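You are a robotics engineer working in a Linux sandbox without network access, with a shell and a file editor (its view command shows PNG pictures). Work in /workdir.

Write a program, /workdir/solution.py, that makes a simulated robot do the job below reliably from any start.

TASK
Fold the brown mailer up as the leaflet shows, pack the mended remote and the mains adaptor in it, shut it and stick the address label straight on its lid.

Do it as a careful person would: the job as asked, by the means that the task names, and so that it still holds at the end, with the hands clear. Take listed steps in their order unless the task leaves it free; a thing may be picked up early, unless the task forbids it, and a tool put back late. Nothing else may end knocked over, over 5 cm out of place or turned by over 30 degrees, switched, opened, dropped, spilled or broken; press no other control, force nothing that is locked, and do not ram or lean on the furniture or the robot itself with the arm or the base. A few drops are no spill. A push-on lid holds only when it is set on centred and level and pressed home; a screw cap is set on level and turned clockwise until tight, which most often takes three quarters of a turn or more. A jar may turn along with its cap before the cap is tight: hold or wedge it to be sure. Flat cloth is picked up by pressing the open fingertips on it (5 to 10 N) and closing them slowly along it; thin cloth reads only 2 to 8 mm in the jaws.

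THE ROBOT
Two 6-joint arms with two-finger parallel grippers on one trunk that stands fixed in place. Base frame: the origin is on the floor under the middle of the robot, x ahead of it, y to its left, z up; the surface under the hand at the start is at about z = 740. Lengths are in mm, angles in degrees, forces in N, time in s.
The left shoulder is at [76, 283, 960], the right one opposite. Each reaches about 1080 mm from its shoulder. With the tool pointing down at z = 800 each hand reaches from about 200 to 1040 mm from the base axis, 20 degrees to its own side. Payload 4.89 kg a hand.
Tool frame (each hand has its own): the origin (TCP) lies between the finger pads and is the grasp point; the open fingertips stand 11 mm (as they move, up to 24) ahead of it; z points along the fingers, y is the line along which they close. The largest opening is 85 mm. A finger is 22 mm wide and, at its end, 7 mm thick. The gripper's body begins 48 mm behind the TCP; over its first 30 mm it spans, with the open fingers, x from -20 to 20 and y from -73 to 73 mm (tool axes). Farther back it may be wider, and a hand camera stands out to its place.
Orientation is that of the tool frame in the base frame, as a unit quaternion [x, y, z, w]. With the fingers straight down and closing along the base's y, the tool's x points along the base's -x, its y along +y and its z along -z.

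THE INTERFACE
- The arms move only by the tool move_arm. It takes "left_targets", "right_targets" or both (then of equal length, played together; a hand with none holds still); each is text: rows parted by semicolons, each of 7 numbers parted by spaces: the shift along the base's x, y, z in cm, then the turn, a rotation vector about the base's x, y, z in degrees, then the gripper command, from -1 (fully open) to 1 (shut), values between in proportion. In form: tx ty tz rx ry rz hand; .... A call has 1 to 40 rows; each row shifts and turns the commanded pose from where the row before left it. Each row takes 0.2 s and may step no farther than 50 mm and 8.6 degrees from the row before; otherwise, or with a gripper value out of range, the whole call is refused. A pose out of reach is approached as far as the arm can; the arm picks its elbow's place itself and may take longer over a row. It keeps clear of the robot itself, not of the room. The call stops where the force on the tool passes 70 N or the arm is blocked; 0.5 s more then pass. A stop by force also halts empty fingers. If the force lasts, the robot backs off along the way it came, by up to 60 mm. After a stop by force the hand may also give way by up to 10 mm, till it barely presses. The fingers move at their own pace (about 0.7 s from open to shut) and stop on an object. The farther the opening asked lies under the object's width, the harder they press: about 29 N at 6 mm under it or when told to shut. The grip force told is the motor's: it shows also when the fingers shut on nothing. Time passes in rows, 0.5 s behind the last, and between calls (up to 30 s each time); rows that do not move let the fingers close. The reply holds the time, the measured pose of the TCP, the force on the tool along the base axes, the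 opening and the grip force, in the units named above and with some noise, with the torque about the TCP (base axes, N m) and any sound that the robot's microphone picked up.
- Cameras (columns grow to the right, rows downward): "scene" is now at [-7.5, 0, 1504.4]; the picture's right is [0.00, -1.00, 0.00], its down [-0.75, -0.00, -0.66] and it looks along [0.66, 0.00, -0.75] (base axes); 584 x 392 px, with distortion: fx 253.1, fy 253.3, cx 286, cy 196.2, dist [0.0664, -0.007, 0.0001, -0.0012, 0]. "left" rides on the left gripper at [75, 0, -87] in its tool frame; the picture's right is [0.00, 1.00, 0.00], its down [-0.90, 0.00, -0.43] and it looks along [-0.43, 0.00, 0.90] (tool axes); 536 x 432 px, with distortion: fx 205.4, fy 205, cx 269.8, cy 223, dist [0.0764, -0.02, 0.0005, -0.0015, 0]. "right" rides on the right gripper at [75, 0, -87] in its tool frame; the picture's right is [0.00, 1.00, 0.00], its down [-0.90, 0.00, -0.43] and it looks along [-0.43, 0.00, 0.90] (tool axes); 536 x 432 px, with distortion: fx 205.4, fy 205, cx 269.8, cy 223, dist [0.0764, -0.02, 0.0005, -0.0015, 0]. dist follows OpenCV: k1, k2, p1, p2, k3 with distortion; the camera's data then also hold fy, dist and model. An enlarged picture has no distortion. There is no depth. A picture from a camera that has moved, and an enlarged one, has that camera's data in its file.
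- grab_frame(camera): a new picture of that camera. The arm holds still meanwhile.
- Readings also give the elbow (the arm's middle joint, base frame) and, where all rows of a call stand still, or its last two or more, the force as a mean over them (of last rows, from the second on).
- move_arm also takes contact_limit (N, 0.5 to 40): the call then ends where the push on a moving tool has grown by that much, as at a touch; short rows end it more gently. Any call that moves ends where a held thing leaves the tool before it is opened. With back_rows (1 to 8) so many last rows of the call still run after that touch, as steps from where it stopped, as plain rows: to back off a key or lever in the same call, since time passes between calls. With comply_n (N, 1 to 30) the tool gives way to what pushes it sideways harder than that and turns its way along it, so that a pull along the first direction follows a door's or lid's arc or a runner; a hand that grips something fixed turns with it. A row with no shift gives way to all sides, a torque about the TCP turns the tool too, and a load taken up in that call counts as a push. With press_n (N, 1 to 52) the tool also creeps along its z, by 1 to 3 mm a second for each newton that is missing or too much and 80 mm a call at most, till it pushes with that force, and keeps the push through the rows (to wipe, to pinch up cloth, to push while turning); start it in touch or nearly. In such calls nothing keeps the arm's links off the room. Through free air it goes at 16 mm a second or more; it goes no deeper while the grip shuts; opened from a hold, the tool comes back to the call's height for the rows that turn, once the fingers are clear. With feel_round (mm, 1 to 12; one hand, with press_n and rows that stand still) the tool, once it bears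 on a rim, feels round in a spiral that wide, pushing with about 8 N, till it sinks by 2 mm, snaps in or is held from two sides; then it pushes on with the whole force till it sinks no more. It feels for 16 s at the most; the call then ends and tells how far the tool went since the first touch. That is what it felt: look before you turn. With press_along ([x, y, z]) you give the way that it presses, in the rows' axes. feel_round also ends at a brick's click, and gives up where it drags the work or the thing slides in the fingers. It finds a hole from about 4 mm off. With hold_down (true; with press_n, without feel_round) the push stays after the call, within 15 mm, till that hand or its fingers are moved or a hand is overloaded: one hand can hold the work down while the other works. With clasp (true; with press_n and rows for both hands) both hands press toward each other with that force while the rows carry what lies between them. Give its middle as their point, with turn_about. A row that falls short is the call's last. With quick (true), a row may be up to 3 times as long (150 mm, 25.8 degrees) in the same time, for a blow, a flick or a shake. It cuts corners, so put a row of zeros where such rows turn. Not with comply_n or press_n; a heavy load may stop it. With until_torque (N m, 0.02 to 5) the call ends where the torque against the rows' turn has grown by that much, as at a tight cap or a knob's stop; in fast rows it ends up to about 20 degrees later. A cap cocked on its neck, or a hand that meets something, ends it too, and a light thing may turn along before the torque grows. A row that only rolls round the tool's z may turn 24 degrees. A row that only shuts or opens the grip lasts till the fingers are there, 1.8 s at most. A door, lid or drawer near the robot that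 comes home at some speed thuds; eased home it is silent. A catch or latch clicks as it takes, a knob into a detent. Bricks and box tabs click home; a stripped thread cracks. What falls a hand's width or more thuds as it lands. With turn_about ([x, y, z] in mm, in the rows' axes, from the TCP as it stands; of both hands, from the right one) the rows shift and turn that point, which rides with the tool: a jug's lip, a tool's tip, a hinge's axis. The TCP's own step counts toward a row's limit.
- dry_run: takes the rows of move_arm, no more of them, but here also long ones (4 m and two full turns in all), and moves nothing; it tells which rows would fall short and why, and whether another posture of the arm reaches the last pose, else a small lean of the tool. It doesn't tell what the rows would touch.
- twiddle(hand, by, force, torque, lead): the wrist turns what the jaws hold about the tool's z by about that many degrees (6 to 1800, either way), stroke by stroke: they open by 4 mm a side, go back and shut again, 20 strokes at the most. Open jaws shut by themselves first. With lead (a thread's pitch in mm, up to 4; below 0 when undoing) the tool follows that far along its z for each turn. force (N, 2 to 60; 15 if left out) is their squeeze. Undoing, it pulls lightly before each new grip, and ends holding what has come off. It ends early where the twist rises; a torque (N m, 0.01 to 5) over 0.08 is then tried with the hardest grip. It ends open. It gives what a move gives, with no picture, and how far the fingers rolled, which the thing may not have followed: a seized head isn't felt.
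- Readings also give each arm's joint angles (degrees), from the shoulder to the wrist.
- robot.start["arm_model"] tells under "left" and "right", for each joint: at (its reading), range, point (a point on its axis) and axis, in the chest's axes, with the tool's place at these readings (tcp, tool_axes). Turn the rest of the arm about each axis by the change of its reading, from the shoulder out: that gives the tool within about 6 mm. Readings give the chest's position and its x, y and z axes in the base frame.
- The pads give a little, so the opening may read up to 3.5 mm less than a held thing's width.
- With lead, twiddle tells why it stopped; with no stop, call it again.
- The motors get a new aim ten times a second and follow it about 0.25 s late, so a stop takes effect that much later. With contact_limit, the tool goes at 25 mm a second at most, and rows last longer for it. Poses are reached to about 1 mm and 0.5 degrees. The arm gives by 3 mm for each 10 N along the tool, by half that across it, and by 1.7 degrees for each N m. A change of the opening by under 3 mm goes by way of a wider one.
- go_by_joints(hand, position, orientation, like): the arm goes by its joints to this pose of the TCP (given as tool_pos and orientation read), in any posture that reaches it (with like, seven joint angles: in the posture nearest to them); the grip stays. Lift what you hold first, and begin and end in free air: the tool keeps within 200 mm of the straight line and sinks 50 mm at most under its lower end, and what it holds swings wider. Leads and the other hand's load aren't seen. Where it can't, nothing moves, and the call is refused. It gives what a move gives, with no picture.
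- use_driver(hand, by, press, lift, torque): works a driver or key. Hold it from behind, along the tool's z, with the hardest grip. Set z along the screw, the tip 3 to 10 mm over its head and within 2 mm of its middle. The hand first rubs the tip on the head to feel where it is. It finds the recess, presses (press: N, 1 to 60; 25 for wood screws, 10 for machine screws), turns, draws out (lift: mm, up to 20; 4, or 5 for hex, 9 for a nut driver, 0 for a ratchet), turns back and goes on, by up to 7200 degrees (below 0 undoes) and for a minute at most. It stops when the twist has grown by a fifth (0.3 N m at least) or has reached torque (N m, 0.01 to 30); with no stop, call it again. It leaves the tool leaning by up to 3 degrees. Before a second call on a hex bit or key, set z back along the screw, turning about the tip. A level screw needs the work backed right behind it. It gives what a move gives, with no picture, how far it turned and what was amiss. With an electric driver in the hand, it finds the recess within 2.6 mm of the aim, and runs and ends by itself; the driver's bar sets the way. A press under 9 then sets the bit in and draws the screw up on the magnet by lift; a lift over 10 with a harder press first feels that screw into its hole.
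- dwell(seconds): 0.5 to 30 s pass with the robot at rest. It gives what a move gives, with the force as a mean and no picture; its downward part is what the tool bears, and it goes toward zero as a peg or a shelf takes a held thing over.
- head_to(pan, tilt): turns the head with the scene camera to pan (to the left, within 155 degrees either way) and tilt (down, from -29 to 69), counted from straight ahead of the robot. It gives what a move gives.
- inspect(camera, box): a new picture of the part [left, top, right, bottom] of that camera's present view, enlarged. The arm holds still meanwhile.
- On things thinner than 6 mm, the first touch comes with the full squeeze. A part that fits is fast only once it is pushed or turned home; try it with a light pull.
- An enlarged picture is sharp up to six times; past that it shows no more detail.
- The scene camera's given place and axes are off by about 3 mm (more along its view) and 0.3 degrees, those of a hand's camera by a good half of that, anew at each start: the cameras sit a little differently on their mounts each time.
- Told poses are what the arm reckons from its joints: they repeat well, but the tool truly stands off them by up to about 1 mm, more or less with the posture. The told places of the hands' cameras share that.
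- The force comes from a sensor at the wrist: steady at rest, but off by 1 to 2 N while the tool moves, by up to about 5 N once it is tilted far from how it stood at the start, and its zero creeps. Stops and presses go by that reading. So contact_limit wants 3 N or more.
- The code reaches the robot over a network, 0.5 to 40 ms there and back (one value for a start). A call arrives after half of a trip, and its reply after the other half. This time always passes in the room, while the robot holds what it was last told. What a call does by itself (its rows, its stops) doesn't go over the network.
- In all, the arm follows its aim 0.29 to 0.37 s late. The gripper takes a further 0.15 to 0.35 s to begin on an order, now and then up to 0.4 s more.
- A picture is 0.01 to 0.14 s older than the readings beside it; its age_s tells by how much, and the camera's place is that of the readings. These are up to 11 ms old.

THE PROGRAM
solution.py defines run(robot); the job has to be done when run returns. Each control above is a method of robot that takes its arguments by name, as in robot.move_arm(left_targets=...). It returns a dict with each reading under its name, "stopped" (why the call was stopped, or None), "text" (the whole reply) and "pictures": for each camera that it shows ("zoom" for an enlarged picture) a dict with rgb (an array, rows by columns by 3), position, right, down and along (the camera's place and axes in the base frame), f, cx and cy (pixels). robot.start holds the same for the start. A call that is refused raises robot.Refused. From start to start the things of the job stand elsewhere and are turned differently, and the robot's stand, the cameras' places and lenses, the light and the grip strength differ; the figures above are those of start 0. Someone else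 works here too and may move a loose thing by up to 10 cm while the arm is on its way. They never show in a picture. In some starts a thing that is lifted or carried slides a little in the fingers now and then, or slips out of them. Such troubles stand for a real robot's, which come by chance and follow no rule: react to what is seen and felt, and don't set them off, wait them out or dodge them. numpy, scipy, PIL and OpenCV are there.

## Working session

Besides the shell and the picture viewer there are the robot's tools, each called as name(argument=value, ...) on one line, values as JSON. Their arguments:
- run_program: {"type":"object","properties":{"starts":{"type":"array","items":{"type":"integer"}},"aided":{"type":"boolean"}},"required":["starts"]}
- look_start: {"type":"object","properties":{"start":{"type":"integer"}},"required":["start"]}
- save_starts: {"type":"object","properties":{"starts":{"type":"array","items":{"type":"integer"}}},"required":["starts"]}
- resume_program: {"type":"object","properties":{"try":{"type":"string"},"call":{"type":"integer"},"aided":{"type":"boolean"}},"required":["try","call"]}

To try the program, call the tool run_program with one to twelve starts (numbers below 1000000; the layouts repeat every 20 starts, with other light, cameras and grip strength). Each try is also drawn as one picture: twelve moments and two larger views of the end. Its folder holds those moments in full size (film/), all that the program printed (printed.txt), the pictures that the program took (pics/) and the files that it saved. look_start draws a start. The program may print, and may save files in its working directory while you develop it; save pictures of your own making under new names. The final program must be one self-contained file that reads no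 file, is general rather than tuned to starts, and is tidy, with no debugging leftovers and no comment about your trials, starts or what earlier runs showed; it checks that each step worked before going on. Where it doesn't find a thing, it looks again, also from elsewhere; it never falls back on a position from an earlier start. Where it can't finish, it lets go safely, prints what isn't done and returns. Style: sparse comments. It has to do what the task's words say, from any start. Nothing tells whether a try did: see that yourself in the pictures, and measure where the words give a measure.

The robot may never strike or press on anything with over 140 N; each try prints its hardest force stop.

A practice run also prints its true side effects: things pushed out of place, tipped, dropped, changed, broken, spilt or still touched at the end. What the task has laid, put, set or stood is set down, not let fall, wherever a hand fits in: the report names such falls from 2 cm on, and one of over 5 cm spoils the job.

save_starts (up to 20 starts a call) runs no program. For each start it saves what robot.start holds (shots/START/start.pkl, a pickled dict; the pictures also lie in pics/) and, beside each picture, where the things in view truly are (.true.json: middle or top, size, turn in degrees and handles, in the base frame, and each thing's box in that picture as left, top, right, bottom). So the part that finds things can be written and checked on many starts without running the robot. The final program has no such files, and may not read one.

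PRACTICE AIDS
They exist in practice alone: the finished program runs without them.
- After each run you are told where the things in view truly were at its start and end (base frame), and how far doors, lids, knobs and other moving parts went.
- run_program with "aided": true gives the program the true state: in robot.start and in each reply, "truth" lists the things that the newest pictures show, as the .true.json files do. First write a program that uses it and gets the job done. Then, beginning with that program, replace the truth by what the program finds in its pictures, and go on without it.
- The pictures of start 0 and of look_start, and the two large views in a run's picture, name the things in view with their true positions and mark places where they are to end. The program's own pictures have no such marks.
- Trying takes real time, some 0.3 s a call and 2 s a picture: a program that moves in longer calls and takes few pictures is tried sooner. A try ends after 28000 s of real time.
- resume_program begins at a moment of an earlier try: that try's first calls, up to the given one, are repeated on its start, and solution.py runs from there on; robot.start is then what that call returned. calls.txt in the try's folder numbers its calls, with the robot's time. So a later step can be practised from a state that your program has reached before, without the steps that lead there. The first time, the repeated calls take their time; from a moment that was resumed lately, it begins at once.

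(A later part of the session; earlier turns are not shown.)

```bash
cd /workdir/dev; cat plan.py; cat job.py
```

```text
ITEMS = {'remote': (42, 152, 16), 'adaptor': (43, 83, 23)}
LABEL, FEEDER = rectangle(92, 92, 75.2), (120, 118, 75, 36.7)
LID_TOP = 66.5
CAMERA = {-1: 0.0, 0: 90.0, 1: 180.0}


def stance(u, v, w, lean_u, lean_v, twist, gap=0.0):
    return HERE.pose((u, v, w), attitude(lean_u, lean_v, twist), gap)


def hull(points):
    corners = cv2.convexHull(np.vstack(points)[:, :2].astype(np.float32))[:, 0]
    return np.column_stack([corners, np.zeros(len(corners))])


class Stage:
    """A part of the job: the creases that it leaves bent, where it needs table under it, and the hands' outermost poses."""

    def __init__(self, name, angles, spots, pins, works, sides=(1,)):
        self.name, self.angles = name, angles
        self.spots = vec(*[(u * s, v, 0) for u, v in spots for s in sides], *rectangle(230, 160))
        flip = lambda s, u, v, w, lean_u, lean_v, twist, gap=0: stance(u * s, v, w, lean_u * s, lean_v, 90 + (twist - 90) * s, gap)
        self.pairs = [{HAND[-s]: flip(s, *pin), HAND[s]: flip(s, *work)} for s in sides for pin in pins for work in works]


def side_stage(s):
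    works = [(142, -62, 35, 0, -5, -8, 55), (142, 62, 35, 0, 5, 188, 55), (58, -40, 35, 0, -5, 150), (58, 40, 35, 0, 5, 30),
             (254, 0, 0, -2, 0, 180), (195, 0, 52, 20, 0, 180), (218, 0, 40, 45, 0, 90, 52), (110, 24, 27, 0, -42, 90, 17),
             (110, 24, 20, -16, -42, 90, 17)]
    angles = {('ear', s, -1): 88, ('ear', s, 1): 88, ('wall', s): 90, ('top', s): 90, ('inner', s): 90}
    return Stage(HAND[s] + ' side', angles, [(258, 0)], [(-30, 0, 7, -22, 0, 0)], works, (s,))


STAGES = [Stage('wings', {('wing', -1): 92, ('wing', 1): 92}, [(168, 192)], [(-15, 192, 7, -20, 0, 0)],
                [(164, 192, 0, -2, 0, 180), (150, 192, 0, 8, 0, 180)], (-1, 1)),
          Stage('tuck flap', {'flap': 53}, [(0, 319)], [(0, 315, 0, -22, -2, 90)], [(0, 145, 3, 22, 0, 90)]),
          Stage('back wall', {'back': 82, 'lid': -64}, [(0, 240)], [(-25, -15, 7, -15, -25, 90)],
                [(89, 172, 10, 0, 22, 90, 40), (89, 122, 50, 0, -60, 90), (89, 70, 114, 0, -58, 90), (89, 23, 68, 0, -26, 90)]),
          Stage('front wall', {'front': 85}, [(0, -75)], [(22, -143, 0, -15, 2, 90), (-35, -20, 20, -20, -12, 90), (-35, -135, 7, -20, -12, 90)], [(38, 20, 7, 22, 0, 180)]),
          side_stage(1), side_stage(-1),
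          Stage('lid', {}, [], [(-107, -10, 67, -20, 0, 0)],
                [(89, 116, 130, 0, 20, 90, 40), (89, 0, 160, 0, -57, 90), (-10, 146, 193, 0, 10, 180, 60), (-10, -20, 110, 0, -15, 180, 60),
                 (-10, -56, 68, 0, 15, 180, 85), (56, -58, 98, 0, -55, 0), (56, -5, 128, 0, -55, 0)])]


def angles_before(number):
    return {name: angle for stage in STAGES[:number] for name, angle in stage.angles.items()}


def footprint(number, spots=True):
    return hull(mailer_faces(angles_before(number)) + [STAGES[number].spots] * spots)


class Site:
    """The table, what stands on it, and what room that leaves."""

    def __init__(self, table, balked):
        self.table, self.balked, self.label, self.items = table, balked, None, {}
        self.chart = Chart(table, (-300, -300), (1100, 640), 4.0)
        self.top = (self.chart.u > 4) & (self.chart.v > 4) & (self.chart.v < TABLE_DEPTH - 8)
        self.inside = self.chart.distance(~self.top)
        self.tall = self.clutter = np.full(self.top.shape, 999.0)

    def map(self, views):
        """Charts what is neither wood, card nor a known thing. Large things count as tall."""
        known = [frame.at(face) for name, frame in self.items.items() for face in block(*ITEMS[name])]
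        known += [self.label.at(face) for face in block(*FEEDER) + [LABEL]]
        cold = np.zeros(self.top.shape, np.uint8)
        for view in views:
            warmth = view.read(self.chart.points()) @ WARM
            hidden = self.chart.fill([view.onto(face, TABLE_Z) for face in known], 18)
            cold |= (warmth < np.nanmedian(warmth[self.top]) - 0.25) & ~hidden & (self.inside > 16)
        cold = cv2.morphologyEx(cold, cv2.MORPH_OPEN, np.ones((2, 2)))
        cv2.drawContours(cold, cv2.findContours(cold, cv2.RETR_EXTERNAL, cv2.CHAIN_APPROX_SIMPLE)[0], -1, 1, -1)
        large = cv2.morphologyEx(cold, cv2.MORPH_OPEN, np.ones((21, 21)))
        self.tall = np.minimum(self.chart.distance(np.maximum.accumulate(cold & (self.chart.distance(large) < 25))), 999)
        self.clutter = np.minimum(self.chart.distance(cold), self.tall)

    def to_feeder(self, points):
        if self.label is None:
            return np.full(points.shape[:-1], 999.0)
        return np.linalg.norm(np.maximum(np.abs(self.label.local(points) - (0, 25, 0)) - (60, 71, 76), 0), axis=-1)

    def room(self, hand, pose, feeder=True):
        """The arm's shape, and the least room that it has to its limits, to the robot and to the fixed things."""
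        shape, room = balls(hand, pose)
        for wrist in self.balked[hand]:
            room = np.minimum(room, np.maximum(np.linalg.norm(shape[..., WRIST, :3] - wrist, axis=-1) - 20, 0))
        centres, radius = shape[..., :-8, :3], shape[..., :-8, 3]
        x, y, z = np.moveaxis(centres, -1, 0)
        _, deep, high = np.moveaxis(self.table.local(centres), -1, 0)
        gaps = [np.hypot(np.maximum(x - 145, 0), np.maximum(z - 910, 0)), np.hypot(x + 20, y) - 80,
                TABLE_DEPTH + np.where(high + radius > 270, -15, 18) - deep, np.where(np.arange(x.shape[-1]) > 5, high, 999),
                np.hypot(self.chart.pick(self.tall, centres), np.maximum(high - 285, 0))] + [self.to_feeder(centres)] * feeder
        return shape, np.minimum(room, (np.min(gaps, 0) - radius).min(-1))

    def room_both(self, poses, lifts=(0,)):
        """The least room with either hand lifted by any of the lifts. That between the hands themselves is left to their poses."""
        lefts, rights = ([self.room(hand, poses[hand].shifted(UP * up)) for up in lifts] for hand in HANDS)
        gaps = [spacing(a[..., i:, :], b[..., j:, :]) - 8 for (a, _), (b, _) in itertools.product(lefts, rights) for i, j in ((15, 0), (0, 15))]
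        return np.min(gaps + [room for _, room in lefts + rights], 0)

    def room_flat(self, outline):
        """The room between a flat outline and the fixed things."""
        wall = TABLE_DEPTH + 18 - self.table.local(outline)[..., 1]
        return np.min([wall, self.chart.pick(self.clutter, outline), self.to_feeder(outline)], 0).min(-1)

    def margins(self, number, places):
        """How well each of the places suits a stage, in mm of room."""
        origins, turns = np.array([place.o for place in places]), np.array([place.R for place in places])
        put = lambda points: origins[:, None] + points @ turns.transpose(0, 2, 1)
        along, deep, _ = np.moveaxis(self.table.local(put(STAGES[number].spots)), -1, 0)
        least = np.minimum(np.min([along, deep, TABLE_DEPTH - deep], 0).min(-1) + 15, self.room_flat(put(beads(footprint(number, False), 20)[0])) - 4)
        for pair in STAGES[number].pairs:
            good = least > -10
            poses = {h: Pose(origins[good] + turns[good] @ p.p, turns[good] @ p.R, p.gap) for h, p in pair.items()}
            least[good] = np.minimum(least[good], self.room_both(poses, (0, 70)))
        return least

    def crowding(self, number, places):
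        """For each place, how many of the items lie in the mailer's way."""
        outline = footprint(number)[:, :2].astype(np.float32)
        rims = [frame.at(beads(rectangle(*ITEMS[name][:2]), 30)[0]) for name, frame in self.items.items()]
        return vec(*[sum(any(cv2.pointPolygonTest(outline, p, True) > -6 for p in place.local(points)[:, :2]) for points in rims) for place in places])

    def way(self, number, start, goal):
        """Places from start to goal, with the shift ahead of the turn or behind it if the fixed things call for that."""
        swing, shares = wrap(goal.yaw - start.yaw), np.linspace(0, 1, 3 + int(start.offset(goal, 300) / 25))
        ways = [[Frame(*start.o + (goal.o - start.o) * min(1, t * max(1, lead)), start.yaw + swing * min(1, t * max(1, 1 / lead))) for t in shares]
                for lead in (1, 2, 0.5, 5, 0.2)]
        outline = beads(footprint(number, False), 20)[0]
        return max(ways, key=lambda places: min(15, *(self.room_flat(place.at(outline)) for place in places[1:])))

    def chain(self, number, start):
        """Places for the stages from this one on, as few as will do: a list of (stages, way there)."""
        places = [self.table.moved(*p) for p in itertools.product(range(140, 480, 20), range(80, 400, 15), range(-60, 61, 10))]
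        margins = np.array([self.margins(k, places) for k in range(number, len(STAGES))])
        chain = []
        while len(margins):
            least = np.minimum.accumulate(margins)
            count = max(1, int((least.max(1) >= 13).sum()))
            score = np.minimum(least[count - 1], 35) - 0.03 * vec(*[start.offset(place) for place in places]) + 10 * (least[count - 1] >= 13)
            best = np.argsort(-score)[:30]
            goal = places[best[np.argmax(score[best] - 4 * self.crowding(number, [places[k] for k in best]))]]
            chain.append((range(number, number + count), self.way(number, start, goal)))
            number, start, margins = number + count, goal, margins[count:]
        return chain

    def swept(self, chain):
        moving = [place.at(footprint(stages[0], False)) for stages, places in chain for place in places]
        return self.chart.fill(moving + [places[-1].at(footprint(number)) for stages, places in chain for number in stages])

    def lies_in(self, name, zone):
        return self.chart.pick(self.chart.distance(zone), self.items[name].at(beads(rectangle(*ITEMS[name][:2]), 10)[0])).min() < 8

    def spots(self, name, zone):
        """Free places for an item and the fingers beside it, the best first: roomy, well within reach, and near."""
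        others = self.chart.fill([frame.at(rectangle(*ITEMS[other][:2])) for other, frame in self.items.items() if other != name], 22)
        free = np.min([self.chart.distance(zone | others), self.inside + 8, self.clutter, self.to_feeder(self.chart.points()) - 15], 0)
        outline = np.vstack([beads(rectangle(*ITEMS[name][:2]), 20)[0], rectangle(66, 22)])
        places = [self.table.moved(*p) for p in itertools.product(range(30, 800, 15), range(30, 530, 15), range(0, 180, 15))]
        room = self.chart.pick(free, np.array([place.at(outline) for place in places])).min(1)
        far = vec(*[min(math.dist(place.o[:2], SHOULDER[hand][:2]) for hand in HANDS) for place in places])
        score = np.minimum(room, 32) - 0.2 * np.maximum(far - 770, 0) - 0.015 * vec(*[self.items[name].offset(place, 40, 180) for place in places])
        return [places[k] for k in np.argsort(-score) if room[k] > 10]


LID_HINGE, LABEL_PLACE = vec(-10, 62, 66.5), (20, 2)


class Job(Worker):
    def __init__(self, robot):
        super().__init__(robot)
        self.packed, self.corner, self.laid = {}, None, False

    def begin(self, work, ready, pin, newtons, brace=(0, 0)):
        """One hand pins the mailer down while the other waits over its first pose."""
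        keep = HAND[-SIDE[work]]
        self.travel({work: self.box.carry(ready), keep: self.box.carry(pin)})
        self.fix()
        self.arms.settle(work, self.over(self.box.carry(ready), 90 + ready.p[2] / 2))
        self.hold(keep, self.box.carry(pin), newtons, brace)
        self.fix([work])

    def watch(self, hand, off, height):
        """A pose from which a hand sees the box from its own side."""
        return self.lookout(hand, Frame(*self.box.o, self.site.table.yaw).moved(SIDE[hand] * off, 0), height)

    def confirm(self, angles, play=15):
        """Looks whether the loose creases stay bent as they should."""
        self.angles.update(angles)
        self.overview()
        if any(abs(self.angles.get(name, 0) - angles[name]) > play for name in self.loose):
            raise Slip('the card does not stay as it was folded')
        self.angles.update(angles)
        self.loose = ()

    def lift_edge(self, name, hand, R, hinge, outward, length, thrust):
        """Breaks a crease by pushing on the panel's edge and raising it by friction."""
        arms, box = self.arms, self.box
        hinge, outward = vec(*hinge, 1.5), vec(*outward, 0)
        inward = -box.R @ outward
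        corner = dict(x=-11.0 * np.sign(R[:, 0] @ outward), y=-4.3 * np.sign(round(R[2, 1], 2)))

        def at(radius, angle, off=0.0):
            p = hinge + outward * (radius * cos(angle) + off * sin(angle)) + UP * (radius * sin(angle) - off * cos(angle))
            return box.pose(p, R, 0.0, **corner)

        arms.settle(hand, at(length + 8, 0, -6), 10)
        if arms.touch(hand, at(length + 8, 0, 7)):
            hinge[2] += arms.pose(hand).p[2] - at(length, 0, 1.5).p[2]
        radius, sink = length - thrust * GIVE * 0.6, 2.5
        arms.move({hand: at(length + 7, 0, 0.5)})
        zero = arms.force(hand)
        for _ in range(6):
            arms.move({hand: at(radius, 0, sink)}, 3)
            force = (zero - arms.force(hand)) @ inward
            high = arms.pose(hand).p[2] - at(length, 0, 1.5).p[2]
            if high > 0.7:
                sink += high
                arms.move({hand: [at(radius + force / 3 + 1, 0, sink - high)] * 2})
            elif force > thrust - 2:
                break
            radius -= max(0.0, thrust - force) * GIVE * 1.1
        self.follow()
        shift = (arms.pose(hand).p - at(length, 0).p) @ box.R @ outward
        if abs(shift) > 9:
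            raise Slip('the finger did not meet the edge')
        radius = length + (arms.aim[hand].p - arms.pose(hand).p) @ box.R @ outward
        box.o -= inward * shift
        self.angles[name] = 15
        arms.move({hand: [at(radius, a, sink) for a in range(3, 43, 3)]})
        if (zero - arms.force(hand)) @ inward < thrust / 4:
            raise Slip('the finger lost the edge')
        arms.move({hand: [at(length + 2, 42), at(length + 6, 20, 3), at(length + 6, 0, -3)]}, 10)
        self.follow()

    def beneath(self, R, hinge, outward, length, angle):
        """The pose in which the side of the finger bears a raised panel's edge."""
        hinge, outward = vec(*hinge, 1.5), vec(*outward, 0)
        slope = R[:, 2] @ outward / R[2, 2]
        edge = hinge + (outward * cos(angle) + UP * sin(angle)) * length + outward * 1.5 * sin(angle)
        depth = min(edge[2] - 5 - 22 * abs(slope), np.interp(angle, (20, 70), (20, 12)))
        return self.box.pose(edge - (UP + outward * slope) * depth, R, 0.0, x=-11.0 * np.sign(R[:, 0] @ outward))

    def fold_over(self, hand, R, hinge, outward, length, to):
        """Pushes a raised panel over and keeps it there till the crease has set."""
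        arms, box = self.arms, self.box
        root, out = vec(*hinge, 1.5), vec(*outward, 0)

        def under(angle):
            return self.beneath(R, hinge, outward, length, angle)

        def upon(angle):
            normal = out * sin(angle) - UP * cos(angle)
< truncated lines 258-326 >
...p))
            return self.box.pose(p, attitude(0, 5 * end, 90 + side * end * (90 - angle)), gap)

        self.travel({hand: on_ear(-8, 55)}, 85 if end < 0 else 110)
        arms.settle(hand, on_ear(-8, 55), 10)
        self.pinch(hand, 'ear')
        arms.move({hand: [on_ear(a) for a in np.linspace(-8, 150, 28)]}, 12)
        arms.wait(6)
        arms.move({hand: [on_ear(a) for a in np.linspace(150, 88, 9)]})
        if arms.gap(hand) < 1.5:
            raise Slip('the ear slipped out of the fingers')
        arms.grip(hand, 24)
        arms.move({hand: on_ear(88, 24, 85)})
        self.follow()
        self.angles['ear', side, end] = 88

    def raise_side(self, side):
        """Breaks the side wall's three creases and curls it up against the ears."""
        arms, hand = self.arms, HAND[side]
        R, panel = attitude(-2 * side, 0, CAMERA[side]), ((169 * side, 0), (side, 0), 66)

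        def behind(u, w):
            return self.box.pose((u * side, 0, w), attitude(20 * side, 0, CAMERA[side]), x=-11)

        self.travel({hand: self.box.pose((254 * side, 0, 0), R)}, 85)
        if ('inner', side) not in self.angles:
            self.lift_edge(('inner', side), hand, R, *panel, 9)
        sweep = [self.beneath(attitude(4 * side, 0, CAMERA[side]), *panel, a) for a in range(12, 55, 6)]
        arms.move({hand: sweep[0].shifted(self.box.R @ vec(8 * side, 0, 0))}, 15)
        arc = [behind(*p) for p in ((195, 52), (186, 64), (176, 82), (150, 97), (115, 106), (82, 105), (66, 92), (62, 78))]
        arms.move({hand: sweep + arc}, 10)
        self.angles.update({('wall', side): 40, ('top', side): 12, ('inner', side): 30})
        arms.move({hand: [behind(75, 105), behind(120, 110), behind(205, 90)]}, 20)
        self.follow()

    def lock_side(self, side):
        """Gathers the wall between the fingers and draws it down till its tabs click. The palm then seats it."""
        arms, hand = self.arms, HAND[side]

        def astride(u, w, gap, out=0.0, ahead=42.0):
            return self.box.pose((u * side, ahead * 0.57, w), attitude(out * side, -ahead, 90), gap, y=-side * gap / 2)

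        def press(gap, newtons):
            arms.grip(hand, gap)
            for _ in range(9):
                if arms.clicks < 2:
                    lack = newtons - (arms.force(hand) - zero)[2]
                    arms.move({hand: [arms.aim[hand].shifted(-UP * min(5.0, lack * GIVE))] * 3}, 4)

        if self.angles['wall', side] < 75:
            arms.clicks = 0
        arms.move({hand: astride(200, 58, 52, 45, 0)})
        zero = arms.force(hand)
        gather = (140, 58, 52, 45, 0), (113, 52, 52, 42, 0), (103.5, 56, 50, 20, 0), (103, 56, 46, 0, 0), (103, 46, 42, 0, 0), (103, 27, 34), (103, 27, 27)
        arms.move({hand: [astride(*p) for p in gather]}, 8)
        # The hand rises while it shuts, or the tabs would jam on the floor.
        for p in (103, 29, 21), (103, 31, 17), (103, 33, 13.5), (103, 34, 10), (97.5, 35, 0):
            arms.move({hand: [astride(*p)] * 2}, 4)
        if not 7.5 < arms.gap(hand) < 13:
            raise Slip('the fingers missed the wall')
        # An eased grip slides down the wall, so that the palm comes to bear on its top.
        for gap, newtons in (0, 38), (6.5, 40), (0, 42), (6.5, 46):
            if arms.clicks < 2:
                press(gap, newtons)
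        arms.grip(hand, 14)
        arms.touch(hand, arms.aim[hand].shifted(-UP * 14), 14)
        arms.grip(hand, 20)
        arms.move({hand: [astride(107, 45, 22), astride(107, 85, 22, 0, 30)]}, 12)
        self.follow()
        if arms.clicks < 2:
            raise Slip('the tabs did not click')

    def fold_side(self, side):
        pin = HERE.pose((-40 * side, 0, 3), attitude(-22 * side, 0, CAMERA[-side]), x=11)
        self.loose = ('wall', side), ('inner', side)
        self.begin(HAND[side], stance(170 * side, -60, 100, 0, 0, CAMERA[side]), pin, 26)
        for end in (-1, 1):
            if self.angles['ear', side, end] < 45:
                self.fold_ear(side, end)
        if ('wall', side) not in self.angles:
            self.raise_side(side)
        self.lock_side(side)
        self.loose = ('wall', side),
        self.confirm({(part, side): 90 for part in ('wall', 'top', 'inner')} | {'front': 85, 'back': 85, 'lid': -64})

    def pack(self, name):
        """Sets an item down in the box, rolled so that the hand clears the nearer wall."""
        v, lean, floor = (28, 17, 3) if name == 'remote' else (np.clip(self.packed['remote'] - 47, -27, -19), -10, 8)

        def inside(grip):
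            return self.box.carry(grip.pose(attitude(0, -lean, CAMERA[SIDE[grip.hand]]), (0, v, floor + grip.width / 2 * sin(abs(lean)))))

        def merit(grip):
            return min(self.grasps(grip, [self.site.items[name]])[0][0], self.site.room(grip.hand, inside(grip))[1], 15)

        grip = max(self.grips(name), key=merit)
        if not self.load:
            self.pick(grip)
        other = HAND[-SIDE[grip.hand]]
        self.travel({grip.hand: inside(grip).opened(0), other: self.watch(other, 260, 300)})
        self.check_load()
        self.fix()
        self.set_down(inside(grip), 9)
        self.site.items[name] = self.box.moved(0, v, 90)
        fit = fit_item(self.overview(), Frame(*self.box.at((0, v, 3)), self.box.yaw + 90), name)
        place = fit.frame if fit.share() > 0.35 else self.seek(name)
        corners = self.box.local(place.at(rectangle(*ITEMS[name][:2])))
        if np.abs(corners[:, 0]).max() > 88 or np.abs(corners[:, 1] - 4).max() > 57:
            self.site.items[name] = place
            raise Slip('the %s does not lie well in the box' % name)
        self.packed[name] = corners[:, 1].mean()
        del self.site.items[name]

    def raise_lid(self):
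        """Leaves the lid about upright: by its wing if it lies back, by its flap if it has sprung open again."""
        arms, now = self.arms, 87 + self.angles.get('lid', 0)

        def behind_flap(lid):
            return self.box.pose(LID_HINGE + turn(x=lid) @ vec(0, 155.5, 41) - UP * 22, attitude(0, 0, 90), x=-11)

        def on_wing(lid, gap=0.0):
            return self.box.pose(vec(89.3, 64.7, 66.3) + turn(x=lid) @ vec(0, 68, 24), attitude(0, 45 - lid, 90), gap)

        if now < 62:
            self.travel({'right': on_wing(now, 40)})
            arms.settle('right', on_wing(now, 40), 10)
            self.pinch('right', 'wing')
            arms.move({'right': [on_wing(a) for a in np.linspace(now, 102, 16)] + [on_wing(102)] * 3 + [on_wing(90)]}, 10)
            self.let_go('right', 30, 60)
        elif now > 102:
            path = [behind_flap(a) for a in np.linspace(now, 45, 18)]
            start = path[0].shifted(self.box.R @ vec(0, -30, 0))
            self.travel({'right': start})
            arms.settle('right', start, 10)
            arms.move({'right': path}, 12)
            arms.wait(6)
            arms.move({'right': path[:-9:-1]}, 12)
        self.angles['lid'] = -10
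        self.travel({'right': self.box.carry(stance(70, -10, 255, 0, 0, 90))})
        self.follow()
        self.fix(['right'])

    def shut_lid(self):
        """The front finger leads the tuck flap in behind the front wall, then the rear one presses the lid home."""
        arms = self.arms

        def on_flap(lid, flap, radius, lean):
            p = LID_HINGE + turn(x=lid) @ (vec(0, 114.5, 0) + turn(x=flap) @ vec(0, radius, -1.5))
            return self.box.pose(p, attitude(0, lean, 180), 60, y=30)

        def on_lid(lid, radius, lean):
            return self.box.pose(LID_HINGE + turn(x=lid) @ vec(0, radius, -1.5), attitude(0, lean, 180), 85, y=-42.5)

        self.loose = 'lid', 'flap'
        self.begin('right', stance(89, 116, self.safe() + 20, 0, 20, 90, 40), stance(-107, -10, 68, -20, 0, 0), 34)
        if self.angles.get('lid', 0) < 65:
            self.raise_lid()
            stops = ((55, 55, 35, 10), (83, 58, 36, 8), (119, 72, 38, -3), (141, 98, 40, -15), (145, 117, 40, -14), (153, 115, 35, -7), (161, 112, 28, -4))
            path = [on_flap(*x) for x in between(stops, 5)]
            self.travel({'right': path[0]})
            arms.settle('right', path[0], 10)
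            if arms.move({'right': path}, 10, contact_limit=12):
                raise Slip('the tuck flap did not go in')
        arms.move({'right': [on_lid(*x) for x in between(((163, 54, 0), (165, 56, 12), (176, 76, 15)), 3)]}, 10)
        arms.touch('right', on_lid(190, 76, 15), 10)
        # Drawing the lid forward stands the back wall upright.
        arms.move({'right': [arms.aim['right'].shifted(self.box.R @ vec(0, v, -2.5)) for v in (0, -9)]}, 3)
        arms.wait(7)
        if (arms.pose('right').p - on_lid(180, 76, 15).p)[2] > 8:
            raise Slip('the lid does not go home')
        arms.move({'right': arms.aim['right'].shifted(UP * 40)}, 10)
        self.loose = 'lid',
        self.confirm({'back': 90, 'lid': 90, 'flap': 90}, 19)

    def on_label(self, label, height, corner, twist, radius, angle, tilt=None, gap=0.0, finger=0):
        """A pose on the label's loose front strip, which hinges 15 mm before its middle."""
        R = attitude(0, (angle if tilt is None else tilt) - 90, twist)
        p = corner, -15.3 - radius * cos(angle), height + radius * sin(angle)
        return label.pose(p, R, gap, y=finger * np.sign(R[2, 1]) * gap / 2)

    def peel_label(self):
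        """Lifts a corner of the label and draws it off. Returns which corner is held, and how."""
        arms, site = self.arms, self.site
        self.travel(self.alone('right', self.lookout('right', site.label.moved(0, -20), 190)), 190)
        fit = Fit(self.look(['right']), site.label, [LABEL], [0], BRIGHT, (7, 4, 3))
        if not fit.share() > 0.7:
            site.label = find_label(self.look_over(site.label.o, 260, 330), site.table) or site.label
            raise Slip('the label is not where it was')
        label = site.label = fit.frame

        def room(corner, twist, top):
            poses = [self.on_label(label, 75.2, corner, twist, *p) for p in ((60, 35), (20, 35), (20, top), (110, top))]
            poses += [self.on_label(self.box.moved(*LABEL_PLACE), LID_TOP + up, corner, twist, 20, 35) for up in (0, 110)]
            return min(site.room('right', stack(poses), False)[1].min(), 20) + top / 10 + corner / 8

        corner, twist, top = max(itertools.product((-36, 36), (0, 180), (90, 82, 75)), key=lambda way: room(*way))
        at = lambda *args: self.on_label(label, 75.2, corner, twist, *args)
        self.travel({'right': at(45, -12, 35, 22, -1)}, 130)
        for pose in (at(45, -12, 35, 22, -1), at(24, -16, 35, 22, -1), at(20, 35, 35, 22)):
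            arms.settle('right', pose, 5)
        arms.grip('right', 0)
        arms.move({'right': [at(20, a) for a in np.linspace(35, top, 12)]}, 4)
        start, zero = arms.aim['right'], arms.force('right')
        for up, roll in ((2, 0), (4, 3), (7, 4), (12, 4), (100, 0)):
            Q = turn(*label.R @ vec(0, -roll * np.sign(corner), 0))
            arms.move({'right': Pose(start.p + UP * up, Q @ start.R, 0)}, 3)
            if up == 12 and (zero - arms.force('right'))[2] > 8:
                arms.move({'right': start}, 3)
                raise Slip('the label would not come off')
        return corner, twist

    def label_on_lid(self):
        views = self.overview()
        fit = Fit(views, self.box.moved(*LABEL_PLACE), [rectangle(92, 92, LID_TOP)], [0], -WARM)
        if not fit.share() > 0.5:
            raise Slip('the label is not on the lid')
        return fit.frame

    def stick_label(self):
        """Lays the label down from its far edge. The other hand then pins it, or it would follow the glued finger."""
        if self.laid:
            return
        arms = self.arms
        corner, twist = self.corner = self.corner or self.peel_label()

        def arc(angle):
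            return self.box.moved(*LABEL_PLACE).pose((corner, 46 - 78.5 * cos(angle), LID_TOP + 78.5 * sin(angle)), attitude(0, -55, twist))

        def flat(*args):
            return self.on_label(self.box.moved(*LABEL_PLACE), LID_TOP, corner, twist, 20, 35, *args)

        def pin(u):
            return self.box.moved(*LABEL_PLACE).pose((u, 32, LID_TOP - 1), attitude(-20, 9, 0), x=11)

        self.travel({'right': arc(52), 'left': pin(-78)}, 190)
        self.fix(['left'])
        arms.move({'right': arc(52)}, 15)
        self.corner, self.laid = None, True
        try:
            arms.move({'right': [arc(a) for a in (44, 35, 25, 15)] + [flat()]}, 3)
            self.hold('left', pin(-30), 12)
        finally:
            arms.move({'right': [flat(35, 10, -1)] * 4})
            self.let_go('right', 10, 35)

    def press_label(self):
        arms, R, label = self.arms, attitude(0, 0, 90), self.label_on_lid()
        self.travel(self.alone('right', label.pose((0, 0, LID_TOP), R)), 120)
        for v, u in itertools.product((31, 0, -31), (-31, 0, 31)):
            above = label.pose((u, v, LID_TOP + (8 if v >= 0 else 25)), R)
            arms.move({'right': [self.over(arms.aim['right'], above.p[2] - 24 - TABLE_Z), above]}, 15)
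            arms.touch('right', label.pose((u, v, LID_TOP - 8), R), 7)
            arms.wait(0.5)
        self.loose = 'lid',
        label = self.label_on_lid()
        if not self.is_shut():
            raise Trouble('the lid has come open')
        if abs(wrap(label.yaw - self.box.yaw)) > 6:
            raise Trouble('the label lies askew')

    def steps(self):
        return [(0, 'crease the right wing', self.crease_wing, 1), (0, 'crease the left wing', self.crease_wing, -1),
                (1, 'crease the tuck flap', self.crease_flap), (2, 'raise the back wall', self.raise_back),
                (3, 'raise the front wall', self.raise_front), (4, 'lock the right side', self.fold_side, 1),
                (5, 'lock the left side', self.fold_side, -1), (6, 'pack the remote', self.pack, 'remote'),
                (6, 'pack the adaptor', self.pack, 'adaptor'), (6, 'shut the lid', self.shut_lid),
                (6, 'stick the label on', self.stick_label), (6, 'press the label down', self.press_label)]

    def attempt(self, stage, what, step, *args):
        for tried in range(6):
            try:
                if tried:
                    self.recover()
                if not (self.corner or self.laid or self.load and step == self.pack):
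                    self.make_room(stage)
                return step(*args)
            except Slip as slip:
                print('Trying again to %s: %s.' % (what, slip))
        raise Trouble('it did not work in six tries')


def run(robot):
    job = Job(robot)
    steps = job.steps()
    try:
        job.survey()
        while steps:
            job.attempt(*steps[0])
            steps.pop(0)
    except (Trouble, Slip, robot.Refused) as trouble:
        print('Stopped: %s. Not done: %s.' % (trouble, ', '.join(step[1] for step in steps)))
        job.give_up()
```

```bash
cd /workdir; awk '/^#(3[4-7][0-9]) /' runs/071_start43/detail.txt | cut -c1-200 | head -40; echo; awk '/^#(2[3-5][0-9]) /' runs/071_start49/detail.txt | cut -c1-200 | head -30; grep -h '^drag #' runs/068_start*/log.txt | cut -c1-70 | paste - - | head -50
```

```text
#340 t522 drag/drag/settle l[-133.4 -0.1 11.2] F[-1 -1 1] g0.0 box[3.9 -0.9]-0.3 
#341 t525 drag/drag/settle r[0.1 181.7 11.5] F[0 0 -1] g0.0 box[3.9 -0.9]-0.3 
#342 t526 make_room/drag/drag l[-133.3 -0.3 3.3] F[-1 0 0] g0.0 r[0. 181.8 3.2] F[0 0 -1] g0.0 box[3.9 -0.9]-0.3 
#343 t527 make_room/drag/drag l[-133.3 0. 3.] F[-1 -1 6] g0.0 r[0. 181.9 3.] F[1 -1 6] g0.0 box[3.9 -0.9]-0.3 
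#344 t528 make_room/drag/drag l[-133.3 0. 2.9] F[-1 -2 9] g0.0 r[0. 181.9 3.] F[1 -2 8] g0.0 box[3.9 -0.9]-0.3 
#345 t529 make_room/drag/drag l[-135.7 3.3 2.7] F[3 -4 9] g0.0 r[0. 182. 2.9] F[-1 0 10] g0.0 box[3.9 -0.9]-0.3 
#346 t530 make_room/drag/drag l[-140.3 8.1 2.8] F[4 -5 11] g0.0 r[0.4 182.8 2.9] F[-1 1 10] g0.0 box[1.2 0.]-1.3 
#347 t531 make_room/drag/drag l[-145.8 12.3 3.] F[6 -6 13] g0.0 r[0.5 182.9 2.9] F[-1 2 8] g0.0 box[0.3 -0.4]-1.3 
#348 t532 make_room/drag/drag l[-150.3 16.1 2.6] F[5 -5 12] g0.0 r[0.5 182.9 2.8] F[0 3 11] g0.0 box[0.3 -0.4]-1.3 
#349 t533 overview/travel/rise l[-139.3 4.1 90.1] F[0 -1 0] g0.0 r[-0.1 180.9 90.] F[0 0 -2] g0.0 box[14.7 0.3]+3.8 
#351 t535 overview/overview/travel l[-113.1 -25.2 299.9] F[-1 -1 0] g0.0 r[113.2 104.2 299.7] F[0 1 -1] g0.0 box[14.7 0.3]+3.8 
#352 t536 drag/overview/overview box[14.7 0.3]+3.8 
#356 t540 drag/drag/travel l[-133.2 -0.1 90.1] F[0 -1 0] g0.0 r[0.6 181.3 90.2] F[0 0 -1] g0.0 box[2.1 -0.7]+0.1 
#357 t540 drag/drag/fix box[2.1 -0.7]+0.1 
#360 t545 drag/drag/settle l[-133.2 -0.3 11.1] F[0 -1 0] g0.0 box[4. -1.1]+0.1 
#361 t549 drag/drag/settle r[1. 180.9 10.8] F[0 0 -1] g0.0 box[4. -1.1]+0.1 
#362 t550 drag/drag/settle r[0.1 181. 10.9] F[0 0 -1] g0.0 box[4. -1.1]+0.1 
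#363 t550 make_room/drag/drag l[-133. 0.1 3.2] F[0 0 0] g0.0 r[-0. 181. 3.3] F[1 0 2] g0.0 box[4. -1.1]+0.1 
#364 t551 make_room/drag/drag l[-132.9 -0. 2.7] F[-1 -2 6] g0.0 r[-0. 181. 3.2] F[1 0 4] g0.0 box[4. -1.1]+0.1 
#365 t552 make_room/drag/drag l[-133.2 -0.1 2.6] F[-1 -3 8] g0.0 r[-0. 181. 3.1] F[1 -1 9] g0.0 box[4. -1.1]+0.1 
#366 t553 make_room/drag/drag l[-134.7 2.4 2.6] F[4 -6 10] g0.0 r[0.1 181.2 3.] F[-1 -1 10] g0.0 box[4. -1.1]+0.1 
#367 t554 make_room/drag/drag l[-139.9 6.8 2.7] F[5 -4 11] g0.0 r[0.1 181.3 3.] F[0 1 10] g0.0 box[4. -1.1]+0.1 
#368 t555 make_room/drag/drag l[-144.7 10.8 2.7] F[5 -4 12] g0.0 r[0.3 181.2 3.] F[-1 1 10] g0.0 box[4. -1.1]-0.9 
#369 t556 overview/travel/rise l[-137.2 2.6 89.8] F[0 -1 0] g0.0 r[-0.1 180.1 89.5] F[0 2 -1] g0.0 box[14.1 -0.2]+2.9 
#371 t559 overview/overview/travel l[-111.8 -25.3 300.1] F[-1 -1 0] g0.0 r[113.3 105.2 300.6] F[0 1 -1] g0.0 box[14.1 -0.2]+2.9 
#372 t560 drag/overview/overview box[14.1 -0.2]+2.9 
#376 t563 drag/drag/travel l[-132.3 -0.3 89.3] F[0 -1 0] g0.0 r[0.2 180.9 90.2] F[0 0 -1] g0.0 box[2.3 -0.7]-0.5 
#377 t564 drag/drag/fix box[2.3 -0.7]-0.5 

#232 t398 drag/drag/travel l[-204. -0.3 90.1] F[0 -1 0] g0.0 r[-0.9 181.3 91.] F[0 1 -1] g0.0 box[0.9 -1.]+0.1 
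#233 t399 drag/drag/fix box[0.9 -1.]+0.1 
#236 t404 drag/drag/settle l[-203.6 0.1 11.] F[0 0 1] g0.0 box[0.9 -0.5]+0.1 
#237 t407 drag/drag/settle r[-1.1 180.8 11.4] F[0 0 0] g0.0 box[0.9 -0.5]+0.1 
#238 t408 drag/drag/settle r[-0.3 181.4 10.5] F[0 0 0] g0.0 box[0.9 -0.5]+0.1 
#239 t409 make_room/drag/drag l[-203.1 0.2 3.1] F[-1 -1 1] g0.0 r[-0.2 181.5 3.1] F[0 1 0] g0.0 box[0.9 -0.5]+0.1 
#240 t410 make_room/drag/drag l[-203.3 0.1 3.] F[-2 -1 6] g0.0 r[-0.2 181.6 2.8] F[1 -1 7] g0.0 box[0.9 -0.5]+0.1 
#241 t411 make_room/drag/drag l[-203.3 0.1 2.9] F[-3 -2 10] g0.0 r[-0.2 181.6 2.7] F[0 -2 9] g0.0 box[0.9 -0.5]+0.1 
#242 t412 make_room/drag/drag l[-207.8 12.9 2.7] F[0 -3 8] g0.0 r[2.7 185.7 2.8] F[-3 -3 10] g0.0 box[-0.5 2.8]-1.9 
#243 t413 make_room/drag/drag l[-212.9 26.9 2.8] F[1 -7 13] g0.0 r[5. 189.2 2.7] F[-5 -1 10] g0.0 box[-3. 6.3]-2.9 
#244 t414 make_room/drag/drag l[-218.2 40.4 2.7] F[2 -7 13] g0.0 r[8. 191.6 2.6] F[-4 -2 11] g0.0 box[-5.6 8.8]-4.9 
#245 t415 make_room/drag/drag l[-222. 54. 2.6] F[1 -7 13] g0.0 r[10.3 193.8 2.7] F[-4 -1 11] g0.0 box[-8.2 11.3]-5.9 
#246 t416 make_room/drag/drag l[-226.1 68.6 2.8] F[2 -7 13] g0.0 r[13.2 195.9 2.6] F[-5 1 11] g0.0 box[-10.8 13.7]-6.9 
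#247 t417 make_room/drag/drag l[-229.7 82. 2.8] F[2 -6 11] g0.0 r[15.3 197.4 2.6] F[-6 -1 13] g0.0 box[-12.4 16.1]-8.9 
#248 t418 make_room/drag/drag l[-232.4 95.8 2.9] F[1 -8 14] g0.0 r[18.2 198.2 2.6] F[-5 2 10] g0.0 box[-15.2 17.6]-9.9 
#249 t419 make_room/drag/drag l[-234.1 108.7 3.] F[1 -7 14] g0.0 r[20.8 199.1 2.8] F[-4 2 10] g0.0 box[-17.8 20.]-11.9 
#250 t420 make_room/drag/drag l[-236.4 123. 2.9] F[0 -7 12] g0.0 r[22.8 199.2 2.7] F[-4 3 13] g0.0 box[-20.8 20.6]-12.9 
#251 t421 overview/travel/rise l[-219.9 30. 89.4] F[0 0 0] g0.0 r[5. 183.9 90.] F[0 1 0] g0.0 box[19.4 1.9]+6.0 
#253 t424 overview/overview/travel l[-128.5 19.9 300.3] F[0 -1 -1] g0.0 r[128.9 60.1 299.4] F[0 1 -1] g0.0 box[19.4 1.9]+6.0 
#254 t424 drag/overview/overview box[19.4 1.9]+6.0 
#258 t428 drag/drag/travel l[-204.1 0.8 90.9] F[0 -1 0] g0.0 r[-0.4 180.9 90.] F[0 1 0] g0.0 box[1.2 -1.4]+0.3 
#259 t429 drag/drag/fix box[1.2 -1.4]+0.3 
drag #64 by [26.8 -50.2]+15 left [-4.5 17.8]-5.1	drag #91 by [-43.6 -11.5]-36 left [6.2 20.6]+19.1
drag #112 by [-11.1 -18.4]-19 left [-2.2 13.9]+9.4	drag #131 by [1.7 -14.5]-8 left [-1.9 8.4]+4.4
drag #303 by [-10.9 5.1]+8 left [0.2 -2.2]-0.2	drag #451 by [74.4 3.7]-20 left [-0.4 1.1]+0.1
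drag #69 by [-121.6 -97.8]-32 left [30.4 76.8]+18.0	drag #93 by [-52.8 -63.2]-18 left [11.4 21.]+6.7
drag #112 by [-13.1 -16.4]-6 left [4. 6.2]+2.6	drag #360 by [11.6 29.9]-10 left [-0.8 -1.7]-0.4
drag #112 by [44.8 -82.1]+38 left [1.4 46.6]-20.3	drag #135 by [15.8 -43.7]+20 left [-4.6 13.5]-7.3
drag #253 by [-48.1 132.2]-27 left [50.1 -31.6]+14.0	drag #274 by [-41.9 40.9]-14 left [12.3 -4.1]+3.5
drag #359 by [-15.6 62.5]+29 left [-0.8 -1.1]+0.2	drag #521 by [-81.8 -90.8]-60 left [0.1 1.1]+0.4
drag #51 by [9.9 -55.9]+20 left [3.4 30.1]-12.1	drag #71 by [3.6 -29.6]+12 left [2.8 27.8]-11.7
drag #92 by [2.9 -27.7]+12 left [2.5 25.2]-10.9	drag #113 by [2.3 -25.2]+11 left [2.3 23.7]-10.4
drag #132 by [2.1 -23.6]+10 left [2.2 23.]-10.3	drag #151 by [1.9 -23.]+10 left [1.6 21.9]-9.8
drag #170 by [2.4 -21.6]+10 left [0.9 18.4]-8.3	drag #189 by [1.8 -17.2]+8 left [0.2 14.1]-6.4
drag #51 by [-32.3 -26.]-29 left [7.3 22.2]+13.3	drag #71 by [-12.4 -20.9]-13 left [4.5 16.6]+9.2
drag #89 by [-6.4 -14.9]-9 left [2.7 12.9]+6.8	drag #107 by [-3.6 -11.5]-6 left [2.2 10.3]+5.3
drag #125 by [-3.1 -9.5]-5 left [2.2 8.7]+4.6	drag #142 by [-2.8 -8.2]-5 left [2.2 7.9]+4.2
drag #159 by [-2.7 -7.5]-4 left [2.5 7.3]+3.9	drag #178 by [-3.1 -7.]-4 left [1.8 5.2]+2.5
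drag #64 by [-5.7 2.8]-13 left [4.7 2.9]+5.7	drag #259 by [-12.2 6.7]+9 left [-0.9 -1.3]+0.3
drag #422 by [35.3 18.3]-31 left [0.6 1.]+0.8	drag #67 by [-7.4 -49.]+8 left [4. 12.6]-3.4
drag #186 by [-56.1 195.4]-81 left [153.8 24.1]+62.0	drag #209 by [-93.7 124.3]-62 left [104.4 17.4]+42.2
drag #233 by [-89. 57.2]-42 left [56.2 11.7]+23.1	drag #256 by [-56.3 10.9]-23 left [11.1 7.1]+5.7
drag #340 by [8.2 43.5]+17 left [-0.3 -1.6]+0.2	drag #501 by [-22.3 -56.2]-41 left [0.9 2.8]+0.1
drag #80 by [-39.8 61.4]-1 left [14.5 -14.2]+1.1	drag #200 by [-86.5 193.8]-63 left [152.2 -7.5]+45.8
drag #223 by [-100.7 114.4]-46 left [91.1 -3.]+27.4	drag #247 by [-79.6 44.4]-27 left [39.8 -3.5]+13.3
drag #267 by [-37.4 12.9]-13 left [13.1 -1.]+5.7	drag #419 by [123.9 -30.3]-12 left [-0.2 0.3]+0.3
drag #49 by [-140.2 22.4]-50 left [87.1 72.]+39.4	drag #74 by [-113.1 -0.2]-39 left [63.3 42.8]+26.1
drag #97 by [-75.9 -9.8]-26 left [37.2 15.1]+13.4	drag #117 by [-40.1 -4.5]-13 left [23.1 5.5]+7.9
drag #136 by [-22.8 -1.1]-7 left [17.1 2.4]+5.6	drag #154 by [-15.3 -0.3]-5 left [11. 1.1]+3.6
drag #368 by [-6.6 -6.6]+19 left [0.1 -1.9]-0.2	drag #67 by [-68.7 -159.4]-7 left [16.1 52.3]+4.5
drag #87 by [-19.5 -48.9]-5 left [4.9 13.8]+2.3	drag #336 by [25.4 31.7]-20 left [-0.4 -0.4]-0.3
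```

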